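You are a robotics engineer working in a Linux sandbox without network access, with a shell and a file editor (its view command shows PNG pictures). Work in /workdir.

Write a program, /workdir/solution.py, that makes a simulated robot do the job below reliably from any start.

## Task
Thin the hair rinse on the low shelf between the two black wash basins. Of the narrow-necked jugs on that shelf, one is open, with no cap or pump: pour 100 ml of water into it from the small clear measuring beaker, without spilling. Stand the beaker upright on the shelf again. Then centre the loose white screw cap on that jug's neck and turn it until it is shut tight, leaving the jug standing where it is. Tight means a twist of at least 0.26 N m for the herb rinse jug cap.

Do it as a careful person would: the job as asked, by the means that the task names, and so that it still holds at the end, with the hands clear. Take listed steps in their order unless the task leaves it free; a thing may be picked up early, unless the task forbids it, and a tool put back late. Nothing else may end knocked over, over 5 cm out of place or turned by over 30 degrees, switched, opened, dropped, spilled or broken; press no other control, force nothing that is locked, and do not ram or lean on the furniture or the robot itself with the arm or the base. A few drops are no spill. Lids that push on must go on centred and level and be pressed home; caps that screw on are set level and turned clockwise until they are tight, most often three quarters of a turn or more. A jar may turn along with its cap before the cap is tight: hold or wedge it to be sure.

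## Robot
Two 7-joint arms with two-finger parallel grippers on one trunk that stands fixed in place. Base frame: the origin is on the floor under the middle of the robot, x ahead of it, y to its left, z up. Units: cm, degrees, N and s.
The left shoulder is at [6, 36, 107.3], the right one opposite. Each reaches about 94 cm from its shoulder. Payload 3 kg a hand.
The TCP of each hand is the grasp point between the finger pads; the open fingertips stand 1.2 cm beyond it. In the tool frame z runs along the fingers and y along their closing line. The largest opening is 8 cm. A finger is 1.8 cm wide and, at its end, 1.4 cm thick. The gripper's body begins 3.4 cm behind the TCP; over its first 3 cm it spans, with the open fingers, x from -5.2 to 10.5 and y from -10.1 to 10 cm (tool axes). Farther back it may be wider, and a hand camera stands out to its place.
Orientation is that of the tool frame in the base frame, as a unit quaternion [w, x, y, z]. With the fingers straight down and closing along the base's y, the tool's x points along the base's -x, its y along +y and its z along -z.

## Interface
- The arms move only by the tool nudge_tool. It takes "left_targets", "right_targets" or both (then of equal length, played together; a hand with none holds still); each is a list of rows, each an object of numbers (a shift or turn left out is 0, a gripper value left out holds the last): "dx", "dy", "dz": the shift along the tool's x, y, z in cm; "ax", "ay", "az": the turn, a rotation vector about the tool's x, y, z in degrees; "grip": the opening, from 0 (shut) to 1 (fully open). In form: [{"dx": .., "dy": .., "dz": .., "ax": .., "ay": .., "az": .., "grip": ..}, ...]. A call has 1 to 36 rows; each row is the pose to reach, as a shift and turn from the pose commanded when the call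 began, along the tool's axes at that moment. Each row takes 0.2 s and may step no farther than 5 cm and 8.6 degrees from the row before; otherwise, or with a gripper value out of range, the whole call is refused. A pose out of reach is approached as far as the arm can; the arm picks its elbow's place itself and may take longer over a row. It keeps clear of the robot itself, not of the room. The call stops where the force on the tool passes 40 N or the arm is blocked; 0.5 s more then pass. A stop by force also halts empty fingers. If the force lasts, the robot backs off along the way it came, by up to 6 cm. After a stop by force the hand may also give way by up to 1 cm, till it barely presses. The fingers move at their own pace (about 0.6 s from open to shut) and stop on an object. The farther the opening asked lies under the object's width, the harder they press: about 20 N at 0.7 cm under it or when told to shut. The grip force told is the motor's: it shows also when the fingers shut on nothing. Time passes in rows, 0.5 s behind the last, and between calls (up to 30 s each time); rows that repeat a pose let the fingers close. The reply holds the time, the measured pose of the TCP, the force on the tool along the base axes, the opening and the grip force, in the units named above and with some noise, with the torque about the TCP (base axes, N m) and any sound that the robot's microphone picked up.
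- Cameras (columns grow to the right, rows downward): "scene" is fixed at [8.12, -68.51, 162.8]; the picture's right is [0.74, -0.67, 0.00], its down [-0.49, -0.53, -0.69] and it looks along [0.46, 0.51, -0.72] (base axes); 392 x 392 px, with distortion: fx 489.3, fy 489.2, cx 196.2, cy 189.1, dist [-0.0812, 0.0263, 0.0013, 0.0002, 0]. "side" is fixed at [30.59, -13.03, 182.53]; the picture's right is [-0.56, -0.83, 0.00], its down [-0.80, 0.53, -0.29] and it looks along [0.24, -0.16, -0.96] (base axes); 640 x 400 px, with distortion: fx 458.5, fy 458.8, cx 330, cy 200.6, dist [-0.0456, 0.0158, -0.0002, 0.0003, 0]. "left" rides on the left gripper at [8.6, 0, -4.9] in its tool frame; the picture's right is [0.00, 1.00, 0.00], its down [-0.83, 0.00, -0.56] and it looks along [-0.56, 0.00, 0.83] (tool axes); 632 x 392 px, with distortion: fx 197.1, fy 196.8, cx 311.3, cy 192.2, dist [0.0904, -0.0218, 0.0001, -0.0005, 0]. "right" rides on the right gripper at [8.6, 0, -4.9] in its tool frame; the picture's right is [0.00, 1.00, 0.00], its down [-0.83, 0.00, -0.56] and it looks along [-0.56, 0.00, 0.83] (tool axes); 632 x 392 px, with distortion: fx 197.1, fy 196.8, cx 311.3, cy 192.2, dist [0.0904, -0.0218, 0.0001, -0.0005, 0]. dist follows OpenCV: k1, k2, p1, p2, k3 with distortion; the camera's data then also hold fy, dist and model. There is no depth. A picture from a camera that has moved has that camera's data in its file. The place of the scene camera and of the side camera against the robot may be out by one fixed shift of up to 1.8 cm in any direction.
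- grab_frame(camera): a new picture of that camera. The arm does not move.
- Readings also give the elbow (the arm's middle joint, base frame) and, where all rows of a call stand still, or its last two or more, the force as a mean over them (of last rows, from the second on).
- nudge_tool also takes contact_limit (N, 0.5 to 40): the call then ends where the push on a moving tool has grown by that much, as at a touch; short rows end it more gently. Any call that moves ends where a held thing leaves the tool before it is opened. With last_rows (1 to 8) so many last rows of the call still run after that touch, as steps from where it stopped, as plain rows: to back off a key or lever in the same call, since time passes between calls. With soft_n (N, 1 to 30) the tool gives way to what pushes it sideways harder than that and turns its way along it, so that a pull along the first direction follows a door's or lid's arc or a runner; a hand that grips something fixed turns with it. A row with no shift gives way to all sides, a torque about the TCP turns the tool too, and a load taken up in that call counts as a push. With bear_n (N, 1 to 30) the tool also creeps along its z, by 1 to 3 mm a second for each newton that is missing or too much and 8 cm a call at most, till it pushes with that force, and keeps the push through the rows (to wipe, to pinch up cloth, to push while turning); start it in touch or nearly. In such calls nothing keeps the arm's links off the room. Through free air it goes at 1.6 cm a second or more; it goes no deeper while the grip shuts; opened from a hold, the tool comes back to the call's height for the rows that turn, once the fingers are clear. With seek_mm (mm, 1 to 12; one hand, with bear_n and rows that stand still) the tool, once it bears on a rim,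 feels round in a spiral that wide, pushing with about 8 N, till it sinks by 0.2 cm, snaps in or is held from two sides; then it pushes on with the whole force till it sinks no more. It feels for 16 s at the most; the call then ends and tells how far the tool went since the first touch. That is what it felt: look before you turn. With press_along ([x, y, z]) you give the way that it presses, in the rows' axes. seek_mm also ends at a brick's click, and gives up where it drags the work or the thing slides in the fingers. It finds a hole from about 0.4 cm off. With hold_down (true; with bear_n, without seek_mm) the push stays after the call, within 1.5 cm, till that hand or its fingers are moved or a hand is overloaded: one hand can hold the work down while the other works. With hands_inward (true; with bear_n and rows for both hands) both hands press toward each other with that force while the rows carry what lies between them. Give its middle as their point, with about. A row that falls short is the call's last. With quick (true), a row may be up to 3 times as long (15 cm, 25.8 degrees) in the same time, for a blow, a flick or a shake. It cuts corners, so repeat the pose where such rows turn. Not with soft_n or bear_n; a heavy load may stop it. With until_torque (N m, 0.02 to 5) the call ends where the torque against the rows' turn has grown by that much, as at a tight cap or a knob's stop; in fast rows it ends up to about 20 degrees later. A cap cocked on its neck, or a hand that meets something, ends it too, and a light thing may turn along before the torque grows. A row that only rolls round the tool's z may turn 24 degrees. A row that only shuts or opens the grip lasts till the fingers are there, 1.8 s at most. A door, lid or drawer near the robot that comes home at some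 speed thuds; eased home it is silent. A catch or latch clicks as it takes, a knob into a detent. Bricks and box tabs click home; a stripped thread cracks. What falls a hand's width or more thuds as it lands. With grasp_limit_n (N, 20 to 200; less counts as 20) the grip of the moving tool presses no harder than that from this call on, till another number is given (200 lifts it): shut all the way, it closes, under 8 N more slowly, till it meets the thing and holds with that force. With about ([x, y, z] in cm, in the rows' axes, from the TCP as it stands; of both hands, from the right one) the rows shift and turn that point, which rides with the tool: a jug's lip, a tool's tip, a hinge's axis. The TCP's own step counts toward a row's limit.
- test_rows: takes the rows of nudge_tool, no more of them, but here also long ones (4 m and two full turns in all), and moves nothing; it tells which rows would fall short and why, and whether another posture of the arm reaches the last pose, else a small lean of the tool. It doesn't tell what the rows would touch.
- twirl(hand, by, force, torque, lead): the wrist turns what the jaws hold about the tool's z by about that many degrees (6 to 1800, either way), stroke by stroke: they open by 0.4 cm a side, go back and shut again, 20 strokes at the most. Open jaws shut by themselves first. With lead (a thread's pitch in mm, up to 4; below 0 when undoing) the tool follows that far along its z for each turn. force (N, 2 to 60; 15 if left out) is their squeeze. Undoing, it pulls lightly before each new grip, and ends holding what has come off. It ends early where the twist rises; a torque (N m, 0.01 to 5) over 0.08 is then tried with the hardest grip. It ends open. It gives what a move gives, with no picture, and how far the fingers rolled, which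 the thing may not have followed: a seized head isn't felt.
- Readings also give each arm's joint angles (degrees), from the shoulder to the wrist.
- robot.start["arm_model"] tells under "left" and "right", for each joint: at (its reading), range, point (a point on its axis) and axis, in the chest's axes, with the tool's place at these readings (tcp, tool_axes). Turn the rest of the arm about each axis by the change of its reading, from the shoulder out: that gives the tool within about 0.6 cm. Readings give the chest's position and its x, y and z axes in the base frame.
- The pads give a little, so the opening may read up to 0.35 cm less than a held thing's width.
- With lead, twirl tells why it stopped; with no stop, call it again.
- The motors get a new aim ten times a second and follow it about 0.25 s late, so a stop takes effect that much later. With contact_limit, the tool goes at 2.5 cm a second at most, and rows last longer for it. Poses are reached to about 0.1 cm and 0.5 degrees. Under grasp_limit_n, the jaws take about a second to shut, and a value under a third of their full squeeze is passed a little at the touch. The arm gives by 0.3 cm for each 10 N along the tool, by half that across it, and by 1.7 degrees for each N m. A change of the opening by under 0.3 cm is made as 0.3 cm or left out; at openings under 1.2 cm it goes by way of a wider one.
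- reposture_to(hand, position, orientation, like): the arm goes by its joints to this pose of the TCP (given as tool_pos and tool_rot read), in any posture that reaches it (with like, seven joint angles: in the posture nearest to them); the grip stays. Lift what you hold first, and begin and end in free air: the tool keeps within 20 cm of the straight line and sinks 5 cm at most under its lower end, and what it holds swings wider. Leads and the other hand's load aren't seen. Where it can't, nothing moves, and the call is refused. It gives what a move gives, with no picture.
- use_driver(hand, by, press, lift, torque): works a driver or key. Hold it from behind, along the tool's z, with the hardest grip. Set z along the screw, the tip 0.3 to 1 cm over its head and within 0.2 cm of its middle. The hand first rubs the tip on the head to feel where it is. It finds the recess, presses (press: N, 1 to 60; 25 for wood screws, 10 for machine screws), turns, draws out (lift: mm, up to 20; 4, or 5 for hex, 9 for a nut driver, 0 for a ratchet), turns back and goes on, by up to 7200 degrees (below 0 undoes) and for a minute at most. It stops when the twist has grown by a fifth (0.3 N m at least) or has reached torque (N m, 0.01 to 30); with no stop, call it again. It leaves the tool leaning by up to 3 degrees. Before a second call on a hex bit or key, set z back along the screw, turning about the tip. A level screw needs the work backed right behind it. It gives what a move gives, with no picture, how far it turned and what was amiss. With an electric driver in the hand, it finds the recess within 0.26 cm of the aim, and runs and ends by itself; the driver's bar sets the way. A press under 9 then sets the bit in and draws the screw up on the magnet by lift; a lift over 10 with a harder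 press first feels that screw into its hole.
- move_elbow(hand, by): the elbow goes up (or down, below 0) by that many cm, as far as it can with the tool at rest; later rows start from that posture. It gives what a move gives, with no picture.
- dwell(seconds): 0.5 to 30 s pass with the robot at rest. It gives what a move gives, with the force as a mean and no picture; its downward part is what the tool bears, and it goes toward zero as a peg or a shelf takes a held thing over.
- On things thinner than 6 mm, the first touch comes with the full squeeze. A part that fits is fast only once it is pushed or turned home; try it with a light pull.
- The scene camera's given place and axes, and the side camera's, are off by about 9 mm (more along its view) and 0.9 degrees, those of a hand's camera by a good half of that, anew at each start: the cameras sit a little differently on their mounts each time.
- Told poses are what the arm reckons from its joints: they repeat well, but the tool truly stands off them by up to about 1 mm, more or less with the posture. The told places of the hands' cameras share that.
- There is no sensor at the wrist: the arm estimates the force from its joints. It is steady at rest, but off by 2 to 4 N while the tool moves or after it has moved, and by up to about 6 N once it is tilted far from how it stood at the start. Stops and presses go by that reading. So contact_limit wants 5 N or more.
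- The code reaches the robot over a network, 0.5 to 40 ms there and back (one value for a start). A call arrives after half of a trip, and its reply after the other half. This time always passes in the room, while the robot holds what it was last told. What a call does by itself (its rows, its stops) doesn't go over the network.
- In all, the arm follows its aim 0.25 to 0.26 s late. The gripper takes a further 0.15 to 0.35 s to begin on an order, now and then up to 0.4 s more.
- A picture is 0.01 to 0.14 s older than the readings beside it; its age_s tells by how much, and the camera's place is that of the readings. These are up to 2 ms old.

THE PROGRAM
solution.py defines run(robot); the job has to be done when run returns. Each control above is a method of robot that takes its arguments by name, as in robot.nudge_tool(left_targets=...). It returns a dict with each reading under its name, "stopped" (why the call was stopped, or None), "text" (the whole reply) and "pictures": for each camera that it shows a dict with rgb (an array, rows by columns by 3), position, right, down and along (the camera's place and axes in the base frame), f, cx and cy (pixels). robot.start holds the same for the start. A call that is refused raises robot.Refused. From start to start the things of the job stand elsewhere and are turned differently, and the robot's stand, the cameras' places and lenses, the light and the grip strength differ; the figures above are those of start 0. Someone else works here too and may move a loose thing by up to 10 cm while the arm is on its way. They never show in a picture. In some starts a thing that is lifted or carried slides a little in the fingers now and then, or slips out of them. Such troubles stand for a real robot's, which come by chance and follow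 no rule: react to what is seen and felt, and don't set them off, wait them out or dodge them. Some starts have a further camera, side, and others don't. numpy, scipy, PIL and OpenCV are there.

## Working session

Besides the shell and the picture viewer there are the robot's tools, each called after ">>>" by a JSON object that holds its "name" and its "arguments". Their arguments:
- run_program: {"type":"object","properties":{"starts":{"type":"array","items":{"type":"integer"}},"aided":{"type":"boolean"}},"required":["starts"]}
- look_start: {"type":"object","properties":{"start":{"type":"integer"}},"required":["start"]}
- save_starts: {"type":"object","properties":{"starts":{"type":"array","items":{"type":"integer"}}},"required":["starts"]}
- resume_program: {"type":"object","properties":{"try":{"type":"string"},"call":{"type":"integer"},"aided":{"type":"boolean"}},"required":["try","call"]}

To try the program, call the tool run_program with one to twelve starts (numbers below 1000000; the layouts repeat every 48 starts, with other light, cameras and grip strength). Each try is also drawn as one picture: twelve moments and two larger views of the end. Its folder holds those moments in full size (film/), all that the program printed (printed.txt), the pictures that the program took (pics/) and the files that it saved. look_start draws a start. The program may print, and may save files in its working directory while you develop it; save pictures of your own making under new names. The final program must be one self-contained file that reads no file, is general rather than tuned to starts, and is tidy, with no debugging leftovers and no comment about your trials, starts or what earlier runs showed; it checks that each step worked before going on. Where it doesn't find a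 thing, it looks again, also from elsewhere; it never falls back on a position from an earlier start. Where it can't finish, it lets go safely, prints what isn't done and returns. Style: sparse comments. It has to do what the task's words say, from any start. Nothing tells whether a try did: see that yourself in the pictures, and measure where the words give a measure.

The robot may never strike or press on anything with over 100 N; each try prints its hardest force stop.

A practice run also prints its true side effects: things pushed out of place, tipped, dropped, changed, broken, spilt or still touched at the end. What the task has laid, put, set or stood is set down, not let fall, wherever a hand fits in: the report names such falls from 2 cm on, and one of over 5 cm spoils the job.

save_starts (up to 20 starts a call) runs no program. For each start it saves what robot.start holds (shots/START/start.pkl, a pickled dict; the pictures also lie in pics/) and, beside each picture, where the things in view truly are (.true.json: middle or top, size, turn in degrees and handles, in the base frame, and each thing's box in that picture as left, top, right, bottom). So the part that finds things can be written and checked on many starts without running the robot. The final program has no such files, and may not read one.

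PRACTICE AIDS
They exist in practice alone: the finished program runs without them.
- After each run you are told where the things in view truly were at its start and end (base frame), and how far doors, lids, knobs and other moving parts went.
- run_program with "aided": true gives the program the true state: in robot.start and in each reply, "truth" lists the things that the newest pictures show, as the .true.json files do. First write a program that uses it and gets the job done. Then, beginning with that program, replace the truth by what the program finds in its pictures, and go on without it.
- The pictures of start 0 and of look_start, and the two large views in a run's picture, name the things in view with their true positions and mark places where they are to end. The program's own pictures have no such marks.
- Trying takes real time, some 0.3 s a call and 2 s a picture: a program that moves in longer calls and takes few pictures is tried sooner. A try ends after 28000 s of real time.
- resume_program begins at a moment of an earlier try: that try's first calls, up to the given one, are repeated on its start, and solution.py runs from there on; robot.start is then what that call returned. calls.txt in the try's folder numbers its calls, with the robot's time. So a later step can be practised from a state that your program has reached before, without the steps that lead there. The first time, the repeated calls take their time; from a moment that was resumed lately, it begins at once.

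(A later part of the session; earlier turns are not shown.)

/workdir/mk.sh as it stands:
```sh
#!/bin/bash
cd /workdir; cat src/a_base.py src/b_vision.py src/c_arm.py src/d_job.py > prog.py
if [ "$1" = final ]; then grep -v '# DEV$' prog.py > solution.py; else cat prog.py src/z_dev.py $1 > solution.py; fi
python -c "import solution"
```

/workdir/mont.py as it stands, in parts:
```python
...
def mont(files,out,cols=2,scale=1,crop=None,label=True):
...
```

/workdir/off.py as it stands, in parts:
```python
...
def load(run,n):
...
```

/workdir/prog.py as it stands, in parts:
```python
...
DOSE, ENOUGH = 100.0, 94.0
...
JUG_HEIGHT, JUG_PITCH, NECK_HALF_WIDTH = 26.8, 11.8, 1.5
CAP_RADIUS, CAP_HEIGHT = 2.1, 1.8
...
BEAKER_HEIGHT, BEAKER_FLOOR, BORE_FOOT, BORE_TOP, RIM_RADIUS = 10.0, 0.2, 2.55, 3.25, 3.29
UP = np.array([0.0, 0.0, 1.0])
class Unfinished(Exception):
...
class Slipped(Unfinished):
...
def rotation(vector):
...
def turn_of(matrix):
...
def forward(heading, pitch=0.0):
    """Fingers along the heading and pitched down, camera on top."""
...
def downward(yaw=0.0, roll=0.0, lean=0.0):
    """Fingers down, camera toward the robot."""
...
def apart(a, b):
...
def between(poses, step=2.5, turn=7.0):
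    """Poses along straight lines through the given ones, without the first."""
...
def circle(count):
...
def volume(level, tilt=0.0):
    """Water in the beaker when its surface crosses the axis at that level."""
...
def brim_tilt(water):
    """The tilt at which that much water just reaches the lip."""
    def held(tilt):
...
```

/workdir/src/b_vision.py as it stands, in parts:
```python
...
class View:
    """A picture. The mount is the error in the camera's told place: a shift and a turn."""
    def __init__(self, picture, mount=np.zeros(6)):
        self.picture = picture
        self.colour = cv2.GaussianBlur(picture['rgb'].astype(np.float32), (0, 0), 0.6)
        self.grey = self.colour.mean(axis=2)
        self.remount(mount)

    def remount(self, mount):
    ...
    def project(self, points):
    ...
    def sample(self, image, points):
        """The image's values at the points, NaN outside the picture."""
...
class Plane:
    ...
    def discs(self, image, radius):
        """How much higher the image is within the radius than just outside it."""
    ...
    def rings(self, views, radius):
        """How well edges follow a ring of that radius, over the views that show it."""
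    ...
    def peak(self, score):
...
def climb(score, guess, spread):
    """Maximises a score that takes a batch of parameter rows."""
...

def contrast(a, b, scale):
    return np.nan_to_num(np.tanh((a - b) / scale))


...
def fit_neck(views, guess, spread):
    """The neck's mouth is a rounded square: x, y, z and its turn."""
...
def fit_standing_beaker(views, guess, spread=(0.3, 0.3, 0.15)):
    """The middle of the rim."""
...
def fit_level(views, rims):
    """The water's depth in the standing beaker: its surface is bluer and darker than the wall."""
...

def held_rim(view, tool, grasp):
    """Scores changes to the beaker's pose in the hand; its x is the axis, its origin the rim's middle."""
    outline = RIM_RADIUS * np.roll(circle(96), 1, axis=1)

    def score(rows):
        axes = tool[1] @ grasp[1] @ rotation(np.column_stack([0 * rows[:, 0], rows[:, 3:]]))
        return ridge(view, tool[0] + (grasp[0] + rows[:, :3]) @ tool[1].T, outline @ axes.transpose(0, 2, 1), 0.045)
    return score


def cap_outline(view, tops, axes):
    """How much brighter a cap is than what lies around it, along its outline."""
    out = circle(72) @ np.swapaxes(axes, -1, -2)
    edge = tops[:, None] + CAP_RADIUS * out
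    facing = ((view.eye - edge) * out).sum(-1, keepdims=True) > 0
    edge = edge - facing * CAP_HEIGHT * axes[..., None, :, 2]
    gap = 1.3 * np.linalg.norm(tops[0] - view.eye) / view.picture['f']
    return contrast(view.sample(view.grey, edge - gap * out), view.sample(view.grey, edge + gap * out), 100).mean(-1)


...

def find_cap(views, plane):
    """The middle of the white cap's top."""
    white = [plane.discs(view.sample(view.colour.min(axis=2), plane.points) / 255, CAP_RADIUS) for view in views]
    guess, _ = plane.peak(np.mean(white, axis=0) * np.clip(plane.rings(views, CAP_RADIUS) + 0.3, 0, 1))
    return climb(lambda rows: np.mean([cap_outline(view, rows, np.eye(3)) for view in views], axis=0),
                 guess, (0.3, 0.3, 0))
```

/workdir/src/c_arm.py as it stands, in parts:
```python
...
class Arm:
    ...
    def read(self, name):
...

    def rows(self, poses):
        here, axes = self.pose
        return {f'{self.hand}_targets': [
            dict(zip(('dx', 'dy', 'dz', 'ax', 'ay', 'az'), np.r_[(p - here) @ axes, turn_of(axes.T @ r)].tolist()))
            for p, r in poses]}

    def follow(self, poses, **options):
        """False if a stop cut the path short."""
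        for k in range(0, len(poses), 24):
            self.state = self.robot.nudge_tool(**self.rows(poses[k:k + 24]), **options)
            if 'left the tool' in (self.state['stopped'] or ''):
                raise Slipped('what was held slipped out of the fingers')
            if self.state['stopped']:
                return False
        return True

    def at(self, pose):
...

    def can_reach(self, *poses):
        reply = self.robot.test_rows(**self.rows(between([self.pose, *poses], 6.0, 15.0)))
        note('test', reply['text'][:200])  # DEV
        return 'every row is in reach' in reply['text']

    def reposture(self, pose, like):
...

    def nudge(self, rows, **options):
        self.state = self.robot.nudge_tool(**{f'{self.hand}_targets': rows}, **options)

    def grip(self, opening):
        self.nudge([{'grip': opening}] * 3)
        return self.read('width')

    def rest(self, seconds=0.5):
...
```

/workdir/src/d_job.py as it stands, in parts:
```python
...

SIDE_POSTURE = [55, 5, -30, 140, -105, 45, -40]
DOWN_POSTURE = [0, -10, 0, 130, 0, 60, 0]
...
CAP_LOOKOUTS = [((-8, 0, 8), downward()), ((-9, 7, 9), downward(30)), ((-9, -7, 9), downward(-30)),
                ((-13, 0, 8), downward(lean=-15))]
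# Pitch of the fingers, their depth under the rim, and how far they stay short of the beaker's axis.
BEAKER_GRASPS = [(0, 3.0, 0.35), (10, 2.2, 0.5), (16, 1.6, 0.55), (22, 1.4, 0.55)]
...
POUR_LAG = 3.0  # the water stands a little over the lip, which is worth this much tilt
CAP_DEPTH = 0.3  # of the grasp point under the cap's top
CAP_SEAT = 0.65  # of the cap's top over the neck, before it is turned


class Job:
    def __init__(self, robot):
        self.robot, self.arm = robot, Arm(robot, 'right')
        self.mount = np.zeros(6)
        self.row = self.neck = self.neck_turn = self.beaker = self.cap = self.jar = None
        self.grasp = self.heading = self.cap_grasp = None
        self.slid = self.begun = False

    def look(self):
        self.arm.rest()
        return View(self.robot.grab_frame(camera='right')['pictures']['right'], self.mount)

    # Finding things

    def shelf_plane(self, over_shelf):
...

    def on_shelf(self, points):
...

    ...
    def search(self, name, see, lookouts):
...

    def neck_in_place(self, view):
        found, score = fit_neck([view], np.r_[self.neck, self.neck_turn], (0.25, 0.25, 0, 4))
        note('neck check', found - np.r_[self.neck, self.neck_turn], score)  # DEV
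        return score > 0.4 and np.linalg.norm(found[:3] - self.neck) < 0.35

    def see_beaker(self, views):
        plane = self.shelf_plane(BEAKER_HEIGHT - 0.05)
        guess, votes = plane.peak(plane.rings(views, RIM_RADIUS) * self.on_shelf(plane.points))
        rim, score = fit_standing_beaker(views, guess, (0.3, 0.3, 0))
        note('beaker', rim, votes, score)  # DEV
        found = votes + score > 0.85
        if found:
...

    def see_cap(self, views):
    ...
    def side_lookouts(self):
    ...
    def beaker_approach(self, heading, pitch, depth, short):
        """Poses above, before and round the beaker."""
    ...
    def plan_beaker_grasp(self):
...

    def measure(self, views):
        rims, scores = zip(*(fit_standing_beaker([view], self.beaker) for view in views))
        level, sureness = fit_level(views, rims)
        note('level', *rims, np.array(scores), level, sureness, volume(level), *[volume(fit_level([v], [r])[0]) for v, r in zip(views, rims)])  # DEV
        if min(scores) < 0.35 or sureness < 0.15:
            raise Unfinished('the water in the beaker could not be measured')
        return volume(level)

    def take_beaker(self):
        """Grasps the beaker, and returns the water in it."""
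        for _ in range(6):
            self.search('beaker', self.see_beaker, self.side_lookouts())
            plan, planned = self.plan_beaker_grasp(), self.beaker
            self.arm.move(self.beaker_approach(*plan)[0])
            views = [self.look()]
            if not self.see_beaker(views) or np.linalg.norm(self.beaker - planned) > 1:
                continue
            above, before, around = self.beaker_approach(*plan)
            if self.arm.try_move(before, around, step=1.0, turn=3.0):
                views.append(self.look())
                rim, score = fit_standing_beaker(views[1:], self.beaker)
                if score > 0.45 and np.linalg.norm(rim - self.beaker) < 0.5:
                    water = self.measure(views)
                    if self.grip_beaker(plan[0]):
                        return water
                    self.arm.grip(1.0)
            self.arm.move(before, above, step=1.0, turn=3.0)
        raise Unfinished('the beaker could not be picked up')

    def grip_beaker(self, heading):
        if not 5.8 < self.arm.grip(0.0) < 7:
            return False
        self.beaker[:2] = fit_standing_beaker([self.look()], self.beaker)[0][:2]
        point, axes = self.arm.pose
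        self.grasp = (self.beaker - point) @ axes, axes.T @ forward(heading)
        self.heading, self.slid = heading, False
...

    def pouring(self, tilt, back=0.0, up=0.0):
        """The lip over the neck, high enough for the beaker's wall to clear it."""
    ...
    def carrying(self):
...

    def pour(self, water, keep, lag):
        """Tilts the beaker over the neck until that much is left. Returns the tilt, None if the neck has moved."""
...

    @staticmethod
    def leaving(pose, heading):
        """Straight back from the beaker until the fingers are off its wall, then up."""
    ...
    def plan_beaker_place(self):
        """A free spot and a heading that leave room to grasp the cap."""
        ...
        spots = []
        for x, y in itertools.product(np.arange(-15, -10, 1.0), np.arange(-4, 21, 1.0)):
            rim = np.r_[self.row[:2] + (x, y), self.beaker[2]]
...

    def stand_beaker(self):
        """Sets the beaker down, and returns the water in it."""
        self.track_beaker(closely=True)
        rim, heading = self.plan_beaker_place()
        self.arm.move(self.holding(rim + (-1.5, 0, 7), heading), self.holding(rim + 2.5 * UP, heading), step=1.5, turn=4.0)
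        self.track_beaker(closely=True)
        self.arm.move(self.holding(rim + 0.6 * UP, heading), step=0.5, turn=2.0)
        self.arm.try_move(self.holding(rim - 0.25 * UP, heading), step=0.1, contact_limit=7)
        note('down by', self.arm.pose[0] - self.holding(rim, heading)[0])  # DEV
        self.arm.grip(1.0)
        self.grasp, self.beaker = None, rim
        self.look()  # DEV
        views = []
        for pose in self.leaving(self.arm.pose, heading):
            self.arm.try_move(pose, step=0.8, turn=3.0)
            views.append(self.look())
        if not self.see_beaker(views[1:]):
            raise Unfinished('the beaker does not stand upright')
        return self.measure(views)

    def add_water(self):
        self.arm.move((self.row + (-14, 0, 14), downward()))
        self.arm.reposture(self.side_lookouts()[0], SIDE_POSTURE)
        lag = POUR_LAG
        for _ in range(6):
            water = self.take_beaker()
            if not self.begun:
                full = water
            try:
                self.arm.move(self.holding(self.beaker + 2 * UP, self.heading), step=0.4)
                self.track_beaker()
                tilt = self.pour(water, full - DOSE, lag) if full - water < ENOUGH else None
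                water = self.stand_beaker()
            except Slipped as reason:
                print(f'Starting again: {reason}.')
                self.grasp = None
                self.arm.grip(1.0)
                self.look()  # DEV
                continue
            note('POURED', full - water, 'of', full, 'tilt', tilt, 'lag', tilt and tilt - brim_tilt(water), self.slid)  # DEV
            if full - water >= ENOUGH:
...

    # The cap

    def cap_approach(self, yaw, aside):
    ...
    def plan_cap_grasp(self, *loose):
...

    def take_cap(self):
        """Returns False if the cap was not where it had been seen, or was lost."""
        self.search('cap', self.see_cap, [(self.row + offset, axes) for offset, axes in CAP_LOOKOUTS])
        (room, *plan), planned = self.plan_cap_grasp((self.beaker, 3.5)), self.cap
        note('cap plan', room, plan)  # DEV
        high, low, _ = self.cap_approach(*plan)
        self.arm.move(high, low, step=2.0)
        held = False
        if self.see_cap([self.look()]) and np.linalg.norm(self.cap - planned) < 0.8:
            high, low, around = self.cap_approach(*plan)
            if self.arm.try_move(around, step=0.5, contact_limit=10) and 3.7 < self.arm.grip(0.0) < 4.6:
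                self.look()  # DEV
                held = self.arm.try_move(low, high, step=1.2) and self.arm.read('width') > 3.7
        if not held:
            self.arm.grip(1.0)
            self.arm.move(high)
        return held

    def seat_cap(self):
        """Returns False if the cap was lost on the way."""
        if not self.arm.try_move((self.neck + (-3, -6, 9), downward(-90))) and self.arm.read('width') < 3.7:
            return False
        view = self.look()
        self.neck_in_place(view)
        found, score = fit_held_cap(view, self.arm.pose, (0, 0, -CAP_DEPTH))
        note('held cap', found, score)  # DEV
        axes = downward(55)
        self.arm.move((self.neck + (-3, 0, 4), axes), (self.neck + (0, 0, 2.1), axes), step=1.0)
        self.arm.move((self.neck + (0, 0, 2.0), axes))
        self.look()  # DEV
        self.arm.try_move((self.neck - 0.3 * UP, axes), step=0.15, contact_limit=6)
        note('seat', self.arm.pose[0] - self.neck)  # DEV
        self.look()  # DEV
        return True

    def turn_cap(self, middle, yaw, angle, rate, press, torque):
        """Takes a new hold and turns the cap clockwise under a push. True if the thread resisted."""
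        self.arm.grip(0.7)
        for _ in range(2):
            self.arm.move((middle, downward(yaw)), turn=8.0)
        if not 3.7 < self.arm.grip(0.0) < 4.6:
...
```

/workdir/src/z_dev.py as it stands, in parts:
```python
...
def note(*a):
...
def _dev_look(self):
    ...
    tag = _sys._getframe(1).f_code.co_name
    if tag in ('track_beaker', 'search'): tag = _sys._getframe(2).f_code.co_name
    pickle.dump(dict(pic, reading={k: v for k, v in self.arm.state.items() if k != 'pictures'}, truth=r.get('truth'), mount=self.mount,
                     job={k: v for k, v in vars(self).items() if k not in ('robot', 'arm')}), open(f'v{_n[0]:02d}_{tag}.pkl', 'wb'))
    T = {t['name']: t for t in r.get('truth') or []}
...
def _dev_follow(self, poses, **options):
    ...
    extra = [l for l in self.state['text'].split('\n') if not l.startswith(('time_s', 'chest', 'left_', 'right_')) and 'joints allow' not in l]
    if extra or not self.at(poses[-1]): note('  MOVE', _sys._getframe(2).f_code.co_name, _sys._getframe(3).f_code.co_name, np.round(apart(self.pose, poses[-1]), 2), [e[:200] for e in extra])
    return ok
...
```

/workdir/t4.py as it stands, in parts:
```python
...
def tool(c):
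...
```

```bash
cd /workdir && cp -r src src_v1 && python - <<'E'
import re
def sub(path, old, new):
    s=open(path).read(); assert s.count(old)==1,(path,old[:50],s.count(old)); open(path,'w').write(s.replace(old,new))
def cut(path, start, end, new):
    s=open(path).read(); a=s.index(start); b=s.index(end,a) if end else len(s); open(path,'w').write(s[:a]+new+s[b:])
B,C,D='src/b_vision.py','src/c_arm.py','src/d_job.py'
sub(B,"        self.grey = self.colour.mean(axis=2)\n","        self.grey = self.colour.mean(axis=2)\n        self.slope = np.dstack(np.gradient(self.grey)[::-1])\n")
sub(B,"def contrast(a, b, scale):",'''def track(score, last, reach):
    """The best fit near the last one, unless one farther off is clearly better."""
    tries = last + np.random.default_rng(0).uniform(-1, 1, (4000, len(last))) * reach
    near, far = (climb(score, guess, 0.15 * np.array(reach)) for guess in (last, tries[score(tries).argmax()]))
    return far if far[1] > near[1] + 0.05 else near


def alignment(view, outlines, softness):
    """How well the picture's edges run along closed outlines, point by point, from -1 to 1."""
    u, v = view.project(outlines)
    along = np.roll(u + 1j * v, 1, -1) - np.roll(u + 1j * v, -1, -1)
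    slope = np.nan_to_num(view.sample(view.slope, outlines)) @ (1, 1j)
    return -((slope * np.exp(-1j * np.angle(along))) ** 2).real / (abs(slope) ** 2 + softness ** 2)


def contrast(a, b, scale):''')
cut(B,"def held_rim(","def cap_outline(","")
cut(B,"def cap_outline(",None,'''def find_cap(views, plane):
    """The middle of the white cap's top."""
    white = [plane.discs(view.sample(view.colour.min(axis=2), plane.points) / 255, CAP_RADIUS) for view in views]
    guess, _ = plane.peak(np.mean(white, axis=0) * np.clip(plane.rings(views, CAP_RADIUS) + 0.3, 0, 1))
    out = circle(72)

    def brighter(view, tops):
        edge = tops[:, None] + CAP_RADIUS * out
        edge -= CAP_HEIGHT * UP * (((view.eye - edge) * out).sum(-1, keepdims=True) > 0)
        gap = 1.3 * np.linalg.norm(guess - view.eye) / view.picture['f']
        return contrast(*view.sample(view.grey, np.array([edge - gap * out, edge + gap * out])), 100).mean(-1)
    return climb(lambda rows: np.mean([brighter(view, rows) for view in views], axis=0), guess, (0.3, 0.3, 0))


class HeldBeaker:
    """The beaker's pose in the hand: its origin is the middle of the rim, its x the axis."""
    name, width = 'beaker', (5.5, 7.0)

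    def __init__(self, view, tool, rim, heading):
        self.pose = self.first = (rim - tool[0]) @ tool[1], tool[1].T @ forward(heading)
        self.slide = np.zeros(3)
        self.bias, _ = climb(lambda rows: self.match(view, tool, rows), np.zeros(5), (0.15, 0.1, 0.15, 1.5, 1.5))

    def match(self, view, tool, changes):
        axes = tool[1] @ rotation(np.insert(changes[:, 3:], 0, 0, axis=1)) @ self.first[1]
        middles = tool[0] + (self.first[0] + changes[:, None, :3]) @ tool[1].T
        out = np.roll(circle(72), 1, axis=1) @ axes.transpose(0, 2, 1)
        outer, inner = (alignment(view, middles + (RIM_RADIUS + side) * out, 2.5) for side in (0.11, -0.09))
        return (outer + 0.5 * inner).mean(-1)

    def update(self, view, tool, closely):
        """Between flat pads it can slide along the hand's x and z, and pitch."""
        slide, score = track(lambda rows: self.match(view, tool, self.bias + rows @ np.eye(5)[[0, 2, 3]]),
                             self.slide, (1.6, 0.8, 10))
        note('track', slide, score)  # DEV
        if score > 0.5 and (closely or (abs(slide - self.slide) > (0.3, 0.3, 3.5)).any()):
            self.slide = slide
            self.pose = self.first[0] + (slide[0], 0, slide[1]), rotation([0, slide[2], 0]) @ self.first[1]
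        return score > 0.5


class HeldCap:
    """The cap's pose in the hand: its origin is the middle of the top, its z the axis."""
    name, width = 'cap', (3.7, 4.6)

    def __init__(self, depth):
        self.place = np.array([0, 0, -depth, 0])

    @property
    def pose(self):
        return self.place[:3], rotation([0, self.place[3], 0]) @ downward()

    def update(self, view, tool, closely):
        def match(rows):
            axes = tool[1] @ rotation(rows[:, 3:] * (0, 1, 0)) @ downward()
            out = circle(72) @ axes.transpose(0, 2, 1)
            top = tool[0] + rows[:, None, :3] @ tool[1].T + (CAP_RADIUS - 0.035) * out
            facing = ((view.eye - top) * out).sum(-1) > 0
            foot = top - CAP_HEIGHT * axes[:, None, :, 2]
            return (alignment(view, top, 4) + facing * alignment(view, foot, 4)).mean(-1)
        place, score = track(match, self.place, (1.2, 0.2, 0.8, 20))
        note('held cap', place, score)  # DEV
        if score > 0.7 and (closely or (abs(place - self.place) > (0.3, 0.3, 0.3, 3.5)).any()):
            self.place = place
        return score > 0.7


''')
cut(C,"    def follow(","    def can_reach(",'''    def near(self, pose, shift, angle):
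        return (np.array(apart(self.pose, pose)) < (shift, angle)).all()

    def follow(self, poses, **options):
        """False if the path was cut short."""
        for k in range(0, len(poses), 24):
            part = poses[k:k + 24]
            self.nudge(self.rows(part), **options)
            if self.state['stopped'] or not self.near(part[-1], 2, 8):
                return False
        return True

    def try_move(self, *poses, step=2.5, turn=7.0, **options):
        for path in (poses, poses[-1:]):
            if not self.follow(between([self.pose, *path], step, turn), **options):
                return False
            if self.near(poses[-1], 0.5, 2.5):
                return True
        return False

    def move(self, *poses, **options):
        if not self.try_move(*poses, **options):
            raise Unfinished(f"the arm did not get through ({self.state['stopped'] or 'out of reach'})")

''')
cut(C,"    def rows(","    def near(",'''    def rows(self, poses):
        here, axes = self.pose
        return [dict(zip(('dx', 'dy', 'dz', 'ax', 'ay', 'az'), np.r_[(p - here) @ axes, turn_of(axes.T @ r)].tolist()))
                for p, r in poses]

    def nudge(self, rows, **options):
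        self.state = self.robot.nudge_tool(**{f'{self.hand}_targets': rows}, **options)
        if 'left the tool' in (self.state['stopped'] or ''):
            raise Slipped('what was held slipped out of the fingers')

''')
sub(C,"        reply = self.robot.test_rows(**self.rows(between([self.pose, *poses], 6.0, 15.0)))\n","        rows = self.rows(between([self.pose, *poses], 6.0, 15.0))\n        reply = self.robot.test_rows(**{f'{self.hand}_targets': rows})\n")
sub(C,"""    def nudge(self, rows, **options):
        self.state = self.robot.nudge_tool(**{f'{self.hand}_targets': rows}, **options)

    def grip""","    def grip")

sub(D,"CAP_SEAT = 0.65  # of the cap's top over the neck, before it is turned\n","CAP_YAW = 55  # of the hand, where it begins to turn the cap\n")
sub(D,"""        self.grasp = self.heading = self.cap_grasp = None
        self.slid = self.begun = False
""","""        self.held = self.heading = None
        self.pours = 0
        self.to_do = ['pour the water', 'stand the beaker on the shelf', 'screw the cap on']
""")
sub(D,"    # Finding things\n",'''    def check_held(self, closely=False):
        """Follows what is held if it has slid in the fingers. Returns the view."""
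        view = self.look()
        if self.arm.read('width') < self.held.width[0]:
            raise Slipped(f'the {self.held.name} slipped out of the fingers')
        self.held.update(view, self.arm.pose, closely)
        return view

    def placing(self, point, axes):
        """The hand's pose that gives the held thing that pose."""
        hand = axes @ self.held.pose[1].T
        return point - hand @ self.held.pose[0], hand

    def grasp(self, kind):
        return kind.width[0] < self.arm.grip(0.0) < kind.width[1]

    def release(self, opening=1.0):
        self.held = None
        self.arm.grip(opening)

    # Finding things
''')
cut(D,"    def neck_in_place(","    def see_beaker(",'''    def neck_in_place(self, view):
        """Follows a small shift of the jug."""
        found, score = fit_neck([view], np.r_[self.neck, self.neck_turn], (0.25, 0.25, 0, 4))
        note('neck check', found - np.r_[self.neck, self.neck_turn], score)  # DEV
        shift = np.linalg.norm(found[:3] - self.neck)
        if score > 0.55 and shift > 0.15:
            self.neck, self.neck_turn = found[:3], found[3]
        return score > 0.55 or (score > 0.35 and shift < 0.3)

''')
cut(D,"    def measure(","    def take_beaker(",'''    def measure(self, views):
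        """The water in the standing beaker, from those views that show its rim well."""
        fits = [(view, *fit_standing_beaker([view], self.beaker)) for view in views]
        note('rims', *[np.r_[rim - self.beaker, score] for _, rim, score in fits])  # DEV
        fits = [fit for fit in fits if fit[2] > 0.45 and np.linalg.norm(fit[1] - self.beaker) < 0.45]
        level, sureness = fit_level(*list(zip(*fits))[:2]) if fits else (0, 0)
        note('level', level, sureness, volume(level), *[volume(fit_level([v], [r])[0]) for v, r, _ in fits])  # DEV
        return volume(level) if sureness > 0.15 else None

''')
cut(D,"    def take_beaker(","    def pouring(",'''    def take_beaker(self):
        """Grasps the beaker, and returns the water in it."""
        for _ in range(6):
            self.search('beaker', self.see_beaker, self.side_lookouts())
            plan, planned = self.plan_beaker_grasp(), self.beaker
            self.arm.move(self.beaker_approach(*plan)[0])
            views = [self.look()]
            if not self.see_beaker(views) or np.linalg.norm(self.beaker - planned) > 1:
                continue
            above, before, around = self.beaker_approach(*plan)
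            if self.arm.try_move(before, around, step=1.0, turn=3.0):
                views.append(self.look())
                rim, score = fit_standing_beaker(views[1:], self.beaker)
                water = self.measure(views) if score > 0.45 and np.linalg.norm(rim - self.beaker) < 0.5 else None
                if water and self.grasp(HeldBeaker):
                    view, self.heading = self.look(), plan[0]
                    self.beaker[:2] = fit_standing_beaker([view], self.beaker)[0][:2]
                    self.held = HeldBeaker(view, self.arm.pose, self.beaker, self.heading)
                    return water
                self.release()
            self.arm.move(before, above, step=1.0, turn=3.0)
        raise Unfinished('the beaker could not be measured and picked up')

    def holding(self, rim, heading, tilt=0.0):
        return self.placing(rim, forward(heading, tilt))

''')
cut(D,"    def pour(self","    @staticmethod",'''    def pour(self, water, keep):
        """Tilts the beaker over the neck until that much is left. False if the neck is not where it was."""
        ready = min(44.0, brim_tilt(water) - 7)
        last = min(brim_tilt(keep) + POUR_LAG + self.pours, 87.0)
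        near = min(28.0, ready), 6, 2
        self.arm.move(self.holding(self.beaker + (-1.5, 0, 7), self.heading), self.carrying(), self.pouring(*near),
                      step=1.2, turn=3.0)
        seen = self.neck_in_place(self.check_held())
        self.arm.move(self.pouring(ready, up=1), step=0.8, turn=2.5)
        seen |= self.neck_in_place(self.check_held())
        if seen:
            self.arm.move(self.pouring(ready), step=0.8, turn=2.5)
            self.pours += 1
            for tilt in np.r_[np.linspace(ready, last, int((last - ready) / 4) + 2)[1:], last]:
                if not self.arm.try_move(self.pouring(tilt), step=0.15, turn=0.45):
                    break
                self.check_held()
            self.arm.rest(1.0)
            self.arm.try_move(*map(self.pouring, np.r_[np.arange(tilt, ready, -2.4), ready]))
        self.arm.move(self.pouring(*near), self.carrying(), step=1.5, turn=4.0)
        return seen

''')
sub(D,"np.arange(-15, -10, 1.0)","np.arange(-14.5, -10, 1.0)")
cut(D,"    def stand_beaker(","    # The cap\n",'''    def stand_beaker(self):
        """Sets the beaker down, and returns the water in it."""
        self.check_held(closely=True)
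        rim, heading = self.plan_beaker_place()
        self.arm.move(self.holding(rim + (-1.5, 0, 7), heading), self.holding(rim + 2.5 * UP, heading), step=1.5, turn=4.0)
        self.check_held(closely=True)
        self.arm.try_move(self.holding(rim + 1.2 * UP, heading), step=0.5, turn=2.0)
        self.arm.try_move(self.holding(rim - 0.8 * UP, heading), step=0.12, contact_limit=7)
        note('down by', self.arm.pose[0] - self.holding(rim, heading)[0])  # DEV
        self.look()  # DEV
        self.release()
        self.beaker, views = rim, []
        for pose in self.leaving(self.arm.pose, heading):
            self.arm.try_move(pose, step=0.8, turn=3.0)
            views.append(self.look())
        if not self.see_beaker(views[1:]):
            self.search('standing beaker', self.see_beaker, self.side_lookouts())
        return self.measure(views)

    def add_water(self):
        self.arm.move((self.row + (-14, 0, 14), downward()))
        self.arm.reposture(self.side_lookouts()[0], SIDE_POSTURE)
        for _ in range(6):
            water = self.take_beaker()
            if not self.pours:
                full = water
            if full - water >= ENOUGH:
                self.stand_beaker()
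                break
            try:
                self.arm.move(self.holding(self.beaker + 2 * UP, self.heading), step=0.4)
                self.check_held()
                neck_seen = self.pour(water, full - DOSE)
                water = self.stand_beaker()
            except Slipped as reason:
                print(f'Starting again: {reason}.')
                self.withdraw()
                continue
            note('POURED', water and full - water, 'of', full)  # DEV
            if water and full - water >= ENOUGH:
                break
            if not neck_seen:
                self.search('open jug', self.see_neck, self.side_lookouts())
        else:
            raise Unfinished('too little water was poured')
        print(f'Poured {full - water:.0f} ml.')
        self.to_do = self.to_do[2:]
        self.arm.move(self.side_lookouts()[0])
        self.arm.reposture((self.row + (-14, 0, 14), downward()), DOWN_POSTURE)

''')
cut(D,"    def take_cap(",None,'''    def take_cap(self):
        """False if the cap was not where it had been seen."""
        self.search('cap', self.see_cap, [(self.row + offset, axes) for offset, axes in CAP_LOOKOUTS])
        (room, *plan), planned = self.plan_cap_grasp((self.beaker, 3.5)), self.cap
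        note('cap plan', room, plan)  # DEV
        if room < -0.5:
            raise Unfinished('there is no room to grasp the cap')
        high, low, _ = self.cap_approach(*plan)
        self.arm.move(high, low, step=2.0)
        if self.see_cap([self.look()]) and np.linalg.norm(self.cap - planned) < 0.8:
            high, low, around = self.cap_approach(*plan)
            if self.arm.try_move(around, step=0.5, contact_limit=10) and self.grasp(HeldCap):
                self.held, self.cap_path = HeldCap(CAP_DEPTH), (high, low, around)
                self.look()  # DEV
            else:
                self.release()
        self.arm.move(low, high, step=1.2)
        return self.held is not None

    def return_cap(self):
        high, low, (point, axes) = self.cap_path
        self.arm.move(high, low, step=1.5)
        self.arm.try_move((point - 0.5 * UP, axes), step=0.25, contact_limit=7)
        self.release()
        self.arm.move(low, high, step=1.5)

    def capping(self, back, up):
        return self.placing(self.neck + (-back, 0, CAP_HEIGHT + up), rotation(CAP_YAW * UP))

    def cap_error(self):
        """The held cap's distance from the neck's axis, the height of its top over the neck, and its tilt."""
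        (point, axes), (top, turn) = self.arm.pose, self.held.pose
        x, y, z = point + axes @ top - self.neck
        return np.hypot(x, y), z, np.degrees(np.arccos(min((axes @ turn)[2, 2], 1)))

    def seat_cap(self):
        """False if the cap has slid too far in the fingers, or does not sink onto the neck."""
        lookouts = [(self.neck + offset, axes) for offset, axes in NECK_LOOKOUTS]
        self.arm.move(lookouts[0])
        if not self.neck_in_place(self.check_held(closely=True)):
            self.search('open jug', self.see_neck, lookouts)
        if (abs(self.held.place) > (0.9, 0.5, 1.0, 10)).any():
            return False
        self.arm.move(self.capping(3, 2.4), self.capping(0, 0.5), step=1.0)
        self.check_held(closely=True)
        self.arm.move(self.capping(0, 0.3))
        self.arm.try_move(self.capping(0, -1.8), step=0.15, contact_limit=6)
        self.check_held(closely=True)
        note('seat', np.array(self.cap_error()))  # DEV
        if (np.array(self.cap_error()) < (0.5, 1.15, 5)).all():
            return True
        self.arm.move(self.capping(0, 0.5), self.capping(3, 2.4), step=1.0)
        return False

    def turn_cap(self, middle, yaw, angle, rate, press):
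        """Takes a new hold and turns the cap clockwise under a push. True if the thread resisted."""
        self.release(0.7)
        for _ in range(2):
            self.arm.move((middle, downward(yaw)), turn=8.0)
        if not self.grasp(HeldCap):
            raise Unfinished('the cap is not on the neck')
        press = min(press, 0.85 * float(self.arm.read('grasp_force')))
        self.arm.nudge([{}] * 6, bear_n=press, hold_down=True)
        before = self.arm.read('moment')[2]
        self.arm.nudge([{'az': a} for a in np.linspace(0, angle, int(angle / rate) + 2)[1:].tolist()],
                       bear_n=press, until_torque=0.9)
        resisted = bool(self.arm.state['stopped']) or self.arm.read('moment')[2] - before > 0.4
        note('stroke', angle, press, self.arm.pose[0] - self.neck, turn_of(downward(yaw).T @ self.arm.pose[1]), before, self.arm.read('moment')[2], self.arm.read('ft_force'), self.arm.state['stopped'])  # DEV
        self.arm.nudge([{'dz': -0.03 * max(float(self.arm.read('ft_force')[2]), 0.0)}] * 2)
        self.look()  # DEV
        return resisted

    def tighten(self):
        """Runs the cap on lightly, then bears down on it so that the jug stays put while the thread binds."""
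        middle = self.neck + 0.1 * UP
        for _ in range(2):
            self.turn_cap(middle, CAP_YAW, 115, 8, 5)
        for angle in (63, 20, 20, 20):
            if self.turn_cap(middle, 30, angle, 5, 22):
                return
            middle[:2] = self.arm.pose[0][:2]
        raise Unfinished('the cap did not get tight')

    def close_jug(self):
        for _ in range(6):
            try:
                if self.take_cap():
                    if self.seat_cap() or self.seat_cap():
                        break
                    self.return_cap()
            except Slipped as reason:
                print(f'Starting again: {reason}.')
                self.withdraw()
        else:
            raise Unfinished('the cap could not be set on the neck')
        self.tighten()
        self.to_do = []
        print('The cap is tight.')

    # Leaving

    def withdraw(self):
        """Opens the hand and takes it up over the jugs, away from the wall."""
        self.release()
        point, axes = self.arm.pose
        point = point - 1.9 * axes[:, 2]
        clear = np.r_[min(point[0], self.row[0] - 14), point[1], max(point[2], self.row[2] + 10)]
        over = np.r_[max(point[0] - 4, clear[0]), point[1], max(point[2] + 2, self.row[2] + 4)]
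        self.arm.try_move((point, axes), (over, axes), (clear, axes), step=1.2)
        self.look()  # DEV

    def put_down(self):
        """Sets down what is held; where its place can't be reached, on what is under it."""
        try:
            if isinstance(self.held, HeldBeaker):
                self.stand_beaker()
            elif self.held:
                self.return_cap()
        except (Unfinished, self.robot.Refused):
            if self.held and self.arm.read('width') > self.held.width[0]:
                point, axes = self.arm.pose
                self.arm.try_move((np.r_[point[:2], self.row[2] - JUG_HEIGHT], axes), step=0.4, contact_limit=7)


def run(robot):
    job, left = Job(robot), Arm(robot, 'left')
    for steps in ((lambda: left.try_move((np.array(PARKED), left.pose[1])), job.find_jugs, job.survey, job.add_water,
                   job.close_jug), (job.put_down,), (job.withdraw,)):
        try:
            for step in steps:
                step()
        except (Unfinished, robot.Refused) as reason:
            print(f'Stopped: {reason}.')
    if job.to_do:
        print(f"Not done: {', '.join(job.to_do)}.")
''')
sub(D,"self.held = self.heading = None","self.held = self.heading = self.cap_path = None")
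sub(D,"# Pitch of the fingers,","NECK_LOOKOUTS = [((-3, -6, 9), downward(-90)), ((-8, -7, 9), downward(-75)), ((-3, 6, 9), downward(90))]\n# Pitch of the fingers,")
sub(D,"SIDE_POSTURE = ","PARKED = [38.0, 28.0, 122.0]\nSIDE_POSTURE = ")
Z='src/z_dev.py'
sub(Z,"('track_beaker', 'search')","('check_held', 'search')")
sub(Z,"if k not in ('robot', 'arm')}","if k not in ('robot', 'arm', 'held')}, held=self.held and (vars(self.held), self.held.pose)")
sub(Z,"not self.at(poses[-1])","not self.near(poses[-1], .5, 2.5)")
E
cat > summ.py <<'E'
import sys,glob,re
import numpy as np
for d in sorted(glob.glob(f'runs/{sys.argv[1]}*'),key=lambda d:(d[:8],int(d.split('start')[1]))):
    try: L=open(d+'/log.txt').read().split('\n')
    except FileNotFoundError: continue
    out=[]; last={}; 
    looks=[l for l in L if l.startswith('  [')]
    for l in looks:
        w=float(re.search(r'w=([\d.]+)',l)[1]); tag=l.split()[0][1:]+l.split()[1]
        for k,x,y,z,yaw,tilt in re.findall(r'([BJC])\[([-\d.]+),([-\d.]+),([-\d.]+)\]/([-\d]+)/(\w+)',l):
            p=(float(x),float(y),float(z))
            if k in last and w>7.5 and last[k][1]>7.5 and max(abs(a-b) for a,b in zip(p,last[k][0]))>.9: out.append(f'MOVED {k}@{tag} {last[k][0]}->{p}/{tilt}')
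            last[k]=(p,w)
    g=max([float(re.search(r'g=([\d.]+)',l)[1]) for l in looks])
    T=np.array([eval(l.split()[1])+[float(l.split()[2])] for l in L if l.startswith('track')] or [[0,0,0,0]])
    out.append('slide %.1f %.1f %.0f s%.2f'%(*[c[abs(c).argmax()] for c in T.T[:3]],T[:,3].min()))
    H=np.array([eval(l.split()[2])+[float(l.split()[3])] for l in L if l.startswith('held cap')] or [[0,0,0,0,0]])
    for l in L:
        if l.startswith('POURED'): t=l.split(); out.append(f'P{t[1][:-1]}/{t[3][:-3]}')
        if l.startswith('down by'): out.append('d'+l.split(',')[-1][:-1])
        if l.startswith('seat'): out.append('cap %.1f %.1f %.0f s%.2f '%(*[c[abs(c).argmax()] for c in H.T[[0,2,3]]],H[:,4].min())+l)
        if l.startswith('stroke') and l.split()[1]!='115': t=l.split(); out.append(f'st{t[1]} {t[4].split(",")[-1][:-4]} M{t[6]} {t[8][0]}')
        if l.startswith('  MOVE') and 'changed by as much' not in l: out.append(l[2:110])
        if l.startswith('plan') and not l.startswith('plan (0'): out.append(l)
    rel=[(int(m[2])-int(m[1])) for l in looks if ('seat_cap' in l or 'turn_cap' in l or 'withdraw' in l) for m in [re.search(r'J\[[^\]]*\]/([-\d]+)/\w+ C\[[^\]]*\]/([-\d]+)',l)] if m]
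    seat=[i for i,l in enumerate([l for l in looks if ('seat_cap' in l or 'turn_cap' in l or 'withdraw' in l) and 'C[' in l and 'J[' in l]) if 'seat_cap' in l]
    if seat and len(rel)>seat[-1]+1: out.append(f'rel {(rel[seat[-1]]-rel[-1])%360}')
    print(d[5:],f'g{g:.0f}',' | '.join(out))
E
./mk.sh && python - <<'E'
from off import *
import time
seqs=pickle.load(open('held.pkl','rb')); E=[]; t0=time.time(); n=0
for S in seqs:
    b=S[0]; v=View(b['pic'],b['pic']['mount']); t=b['tool']; hd=np.degrees(np.arctan2(t[1][0,1],-t[1][1,1]))
    H=HeldBeaker(v,t,t[0]+t[1]@b['g'][0],hd)
    for rec in S[1:]:
        ok=H.update(View(rec['pic'],rec['pic']['mount']),rec['tool'],False); e=H.slide-rec['d']; E.append(e); n+=1
        if not ok or (abs(e)>(.45,.45,4.5)).any(): print(rec['name'],ok,e,rec['d'],rec['tilt'])
print(n,np.std(E,0),(time.time()-t0)/n)
E
```

```text
020_start12 v17_pour True [-0.2   0.22 -6.04] [-0.96 -0.27  6.91] 53
178 [0.06 0.08 0.93] 0.348020418306415
```

```bash
cd /workdir && python - <<'E'
from off import *
from mont import mont
import builtins
seqs=pickle.load(open('held.pkl','rb')); ims=[]
for S in seqs:
    if not any(r['name']=='020_start12 v17_pour' for r in S): continue
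    b=S[0]; v=View(b['pic'],b['pic']['mount']); t=b['tool']; hd=np.degrees(np.arctan2(t[1][0,1],-t[1][1,1]))
    H=HeldBeaker(v,t,t[0]+t[1]@b['g'][0],hd)
    for rec in S[1:]:
        v=View(rec['pic'],rec['pic']['mount']); sc=lambda r:H.match(v,rec['tool'],H.bias+r@np.eye(5)[[0,2,3]])
        print(rec['name'],rec['d'],track(sc,H.slide,(1.6,.8,10)),climb(sc,rec['d'],(.1,.1,1)),rec['w'])
        H.update(v,rec['tool'],False)
        if rec['name'][-8:] in('v16_pour','v17_pour'):
            im=cv2.resize(v.picture['rgb'][60:392,150:480,::-1],None,fx=2,fy=2,interpolation=cv2.INTER_CUBIC).copy(); T=rec['tool']
            P=T[0]+(H.pose[0]+H.bias[:3])@T[1].T+3.4*np.roll(circle(36),1,axis=1)@(T[1]@H.pose[1]).T
            for a,c in zip(*v.project(P)): cv2.circle(im,(int((a-150)*2+1),int((c-60)*2+1)),1,(0,0,255),-1)
            ims.append(im)
mont(ims,'v/a.png',2)
E
```

```text
020_start12 v13_add_water [-1.06 -0.04  0.  ] (array([-1.16, -0.05,  0.87]), np.float64(1.1712064904193698)) (array([-1.11, -0.07, -0.08]), np.float64(1.1756230785360215)) 6.29
020_start12 v14_pour [-1.07 -0.03 -0.08] (array([-1.09,  0.  , -0.02]), np.float64(0.9822483449820909)) (array([-1.09,  0.  , -0.15]), np.float64(0.9823889881667971)) 6.29
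020_start12 v15_pour [-0.95 -0.13  3.28] (array([-0.96, -0.02,  0.09]), np.float64(0.882342504323681)) (array([-0.97, -0.13,  2.28]), np.float64(0.8598462196020784)) 6.29
020_start12 v16_pour [-1.02 -0.11  3.16] (array([-1.06,  0.03,  0.1 ]), np.float64(0.8776955117425672)) (array([-1.03, -0.11,  2.36]), np.float64(0.8953802745979663)) 6.29
020_start12 v17_pour [-0.96 -0.27  6.91] (array([-0.95, -0.08,  2.64]), np.float64(0.8343951078158143)) (array([-1.02, -0.22,  7.57]), np.float64(0.7626641905902063)) 6.27
020_start12 v18_pour [-0.96 -0.26  6.41] (array([-0.85, -0.18,  3.76]), np.float64(0.8276764677631125)) (array([-0.85, -0.18,  3.72]), np.float64(0.8276018814962257)) 6.27
020_start12 v19_pour [-0.91 -0.26  7.02] (array([-0.83, -0.13,  2.12]), np.float64(0.6368251835554045)) (array([-0.9 , -0.13,  4.05]), np.float64(0.6163535821764169)) 6.25
```

View /workdir/v/a.png

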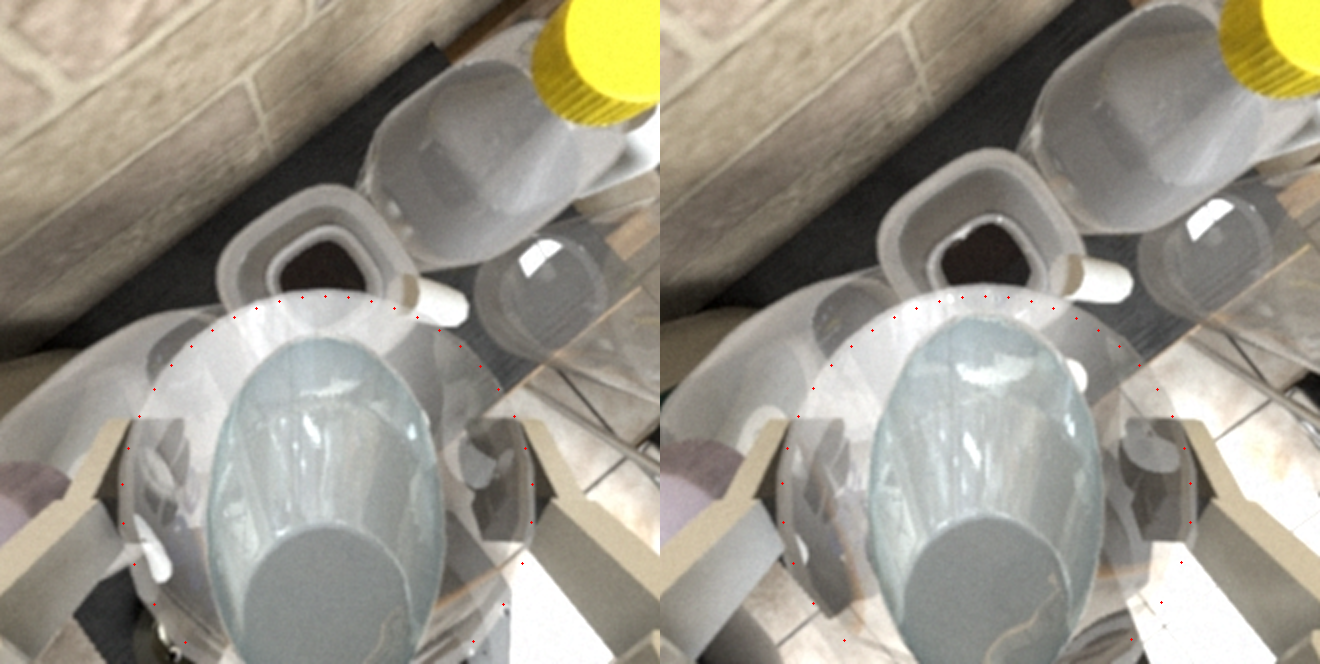

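```bash
cd /workdir && cat > t18.py <<'E'
from off import *
import sys
seqs=pickle.load(open('held.pkl','rb'))
class HB(HeldBeaker):
    def match(self, view, tool, changes):
        axes = tool[1] @ rotation(np.insert(changes[:, 3:], 0, 0, axis=1)) @ self.first[1]
        middles = tool[0] + (self.first[0] + changes[:, None, :3]) @ tool[1].T
        out = np.roll(circle(72), 1, axis=1) @ axes.transpose(0, 2, 1)
        return sum(w*alignment(view, middles - d*axes[:,None,:,0] + r * out, s).mean(-1) for w,r,d,s in RINGS)
for arg in sys.argv[1:]:
    RINGS=[(1,3.4,0,2.5),(.5,3.2,0,2.5)]+eval(arg); E=[]; Bs=[]
    for S in seqs:
        if max(abs(r['d']).max() for r in S[1:])<.9 and len(Bs)%3: Bs.append(Bs[-1]); continue
        b=S[0]; v=View(b['pic'],b['pic']['mount']); t=b['tool']; hd=np.degrees(np.arctan2(t[1][0,1],-t[1][1,1]))
        H=HB(v,t,t[0]+t[1]@b['g'][0],hd); Bs.append(H.bias)
        for rec in S[1:]:
            H.update(View(rec['pic'],rec['pic']['mount']),rec['tool'],True); E.append(np.r_[H.slide-rec['d'],rec['d'][2]])
    E=np.array(E); m=abs(E[:,3])>2.5
    print(arg,len(E),m.sum(),'bias',np.mean(Bs,0),np.std(Bs,0),'rms',np.sqrt((E[:,:3]**2).mean(0)),'max',abs(E[:,:3]).max(0),'pitched rms',np.sqrt((E[m,:3]**2).mean(0)),flush=True)
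E
export OMP_NUM_THREADS=1; (python t18.py "[]" "[(.7,2.55,9.8,2.5)]" "[(.7,2.45,9.8,2.5)]" > o1.txt &  python t18.py "[(.7,2.65,10,2.5)]" "[(.7,2.35,9.8,2.5)]" "[(.7,2.75,10,2.5)]" > o2.txt; wait); cat o1.txt o2.txt
```

```text
[] 111 11 bias [0.09 0.02 0.06 0.5  0.05] [0.06 0.04 0.06 0.71 0.41] rms [0.06 0.12 1.57] max [0.19 0.51 5.15] pitched rms [0.05 0.26 3.57]
[(.7,2.55,9.8,2.5)] 111 11 bias [0.08 0.02 0.06 0.84 0.11] [0.06 0.04 0.06 1.01 0.62] rms [0.09 0.18 3.68] max [ 0.23  0.75 10.79] pitched rms [0.12 0.41 7.12]
[(.7,2.45,9.8,2.5)] 111 11 bias [0.05 0.01 0.07 1.35 0.11] [0.07 0.05 0.05 1.29 0.7 ] rms [0.11 0.17 3.78] max [0.37 0.61 9.24] pitched rms [0.14 0.31 6.7 ]
[(.7,2.65,10,2.5)] 111 11 bias [ 0.08  0.01  0.07  0.6  -0.12] [0.06 0.05 0.05 0.89 0.44] rms [0.11 0.22 3.68] max [0.37 0.8  9.78] pitched rms [0.1  0.5  6.84]
[(.7,2.35,9.8,2.5)] 111 11 bias [ 0.05  0.02  0.08  0.89 -0.04] [0.08 0.09 0.07 1.35 1.59] rms [0.1  0.16 2.9 ] max [0.44 0.54 8.5 ] pitched rms [0.13 0.32 5.62]
[(.7,2.75,10,2.5)] 111 11 bias [0.06 0.02 0.06 1.32 0.31] [0.06 0.04 0.06 1.02 0.36] rms [0.1  0.2  3.99] max [0.38 0.63 9.92] pitched rms [0.16 0.38 8.22]
```

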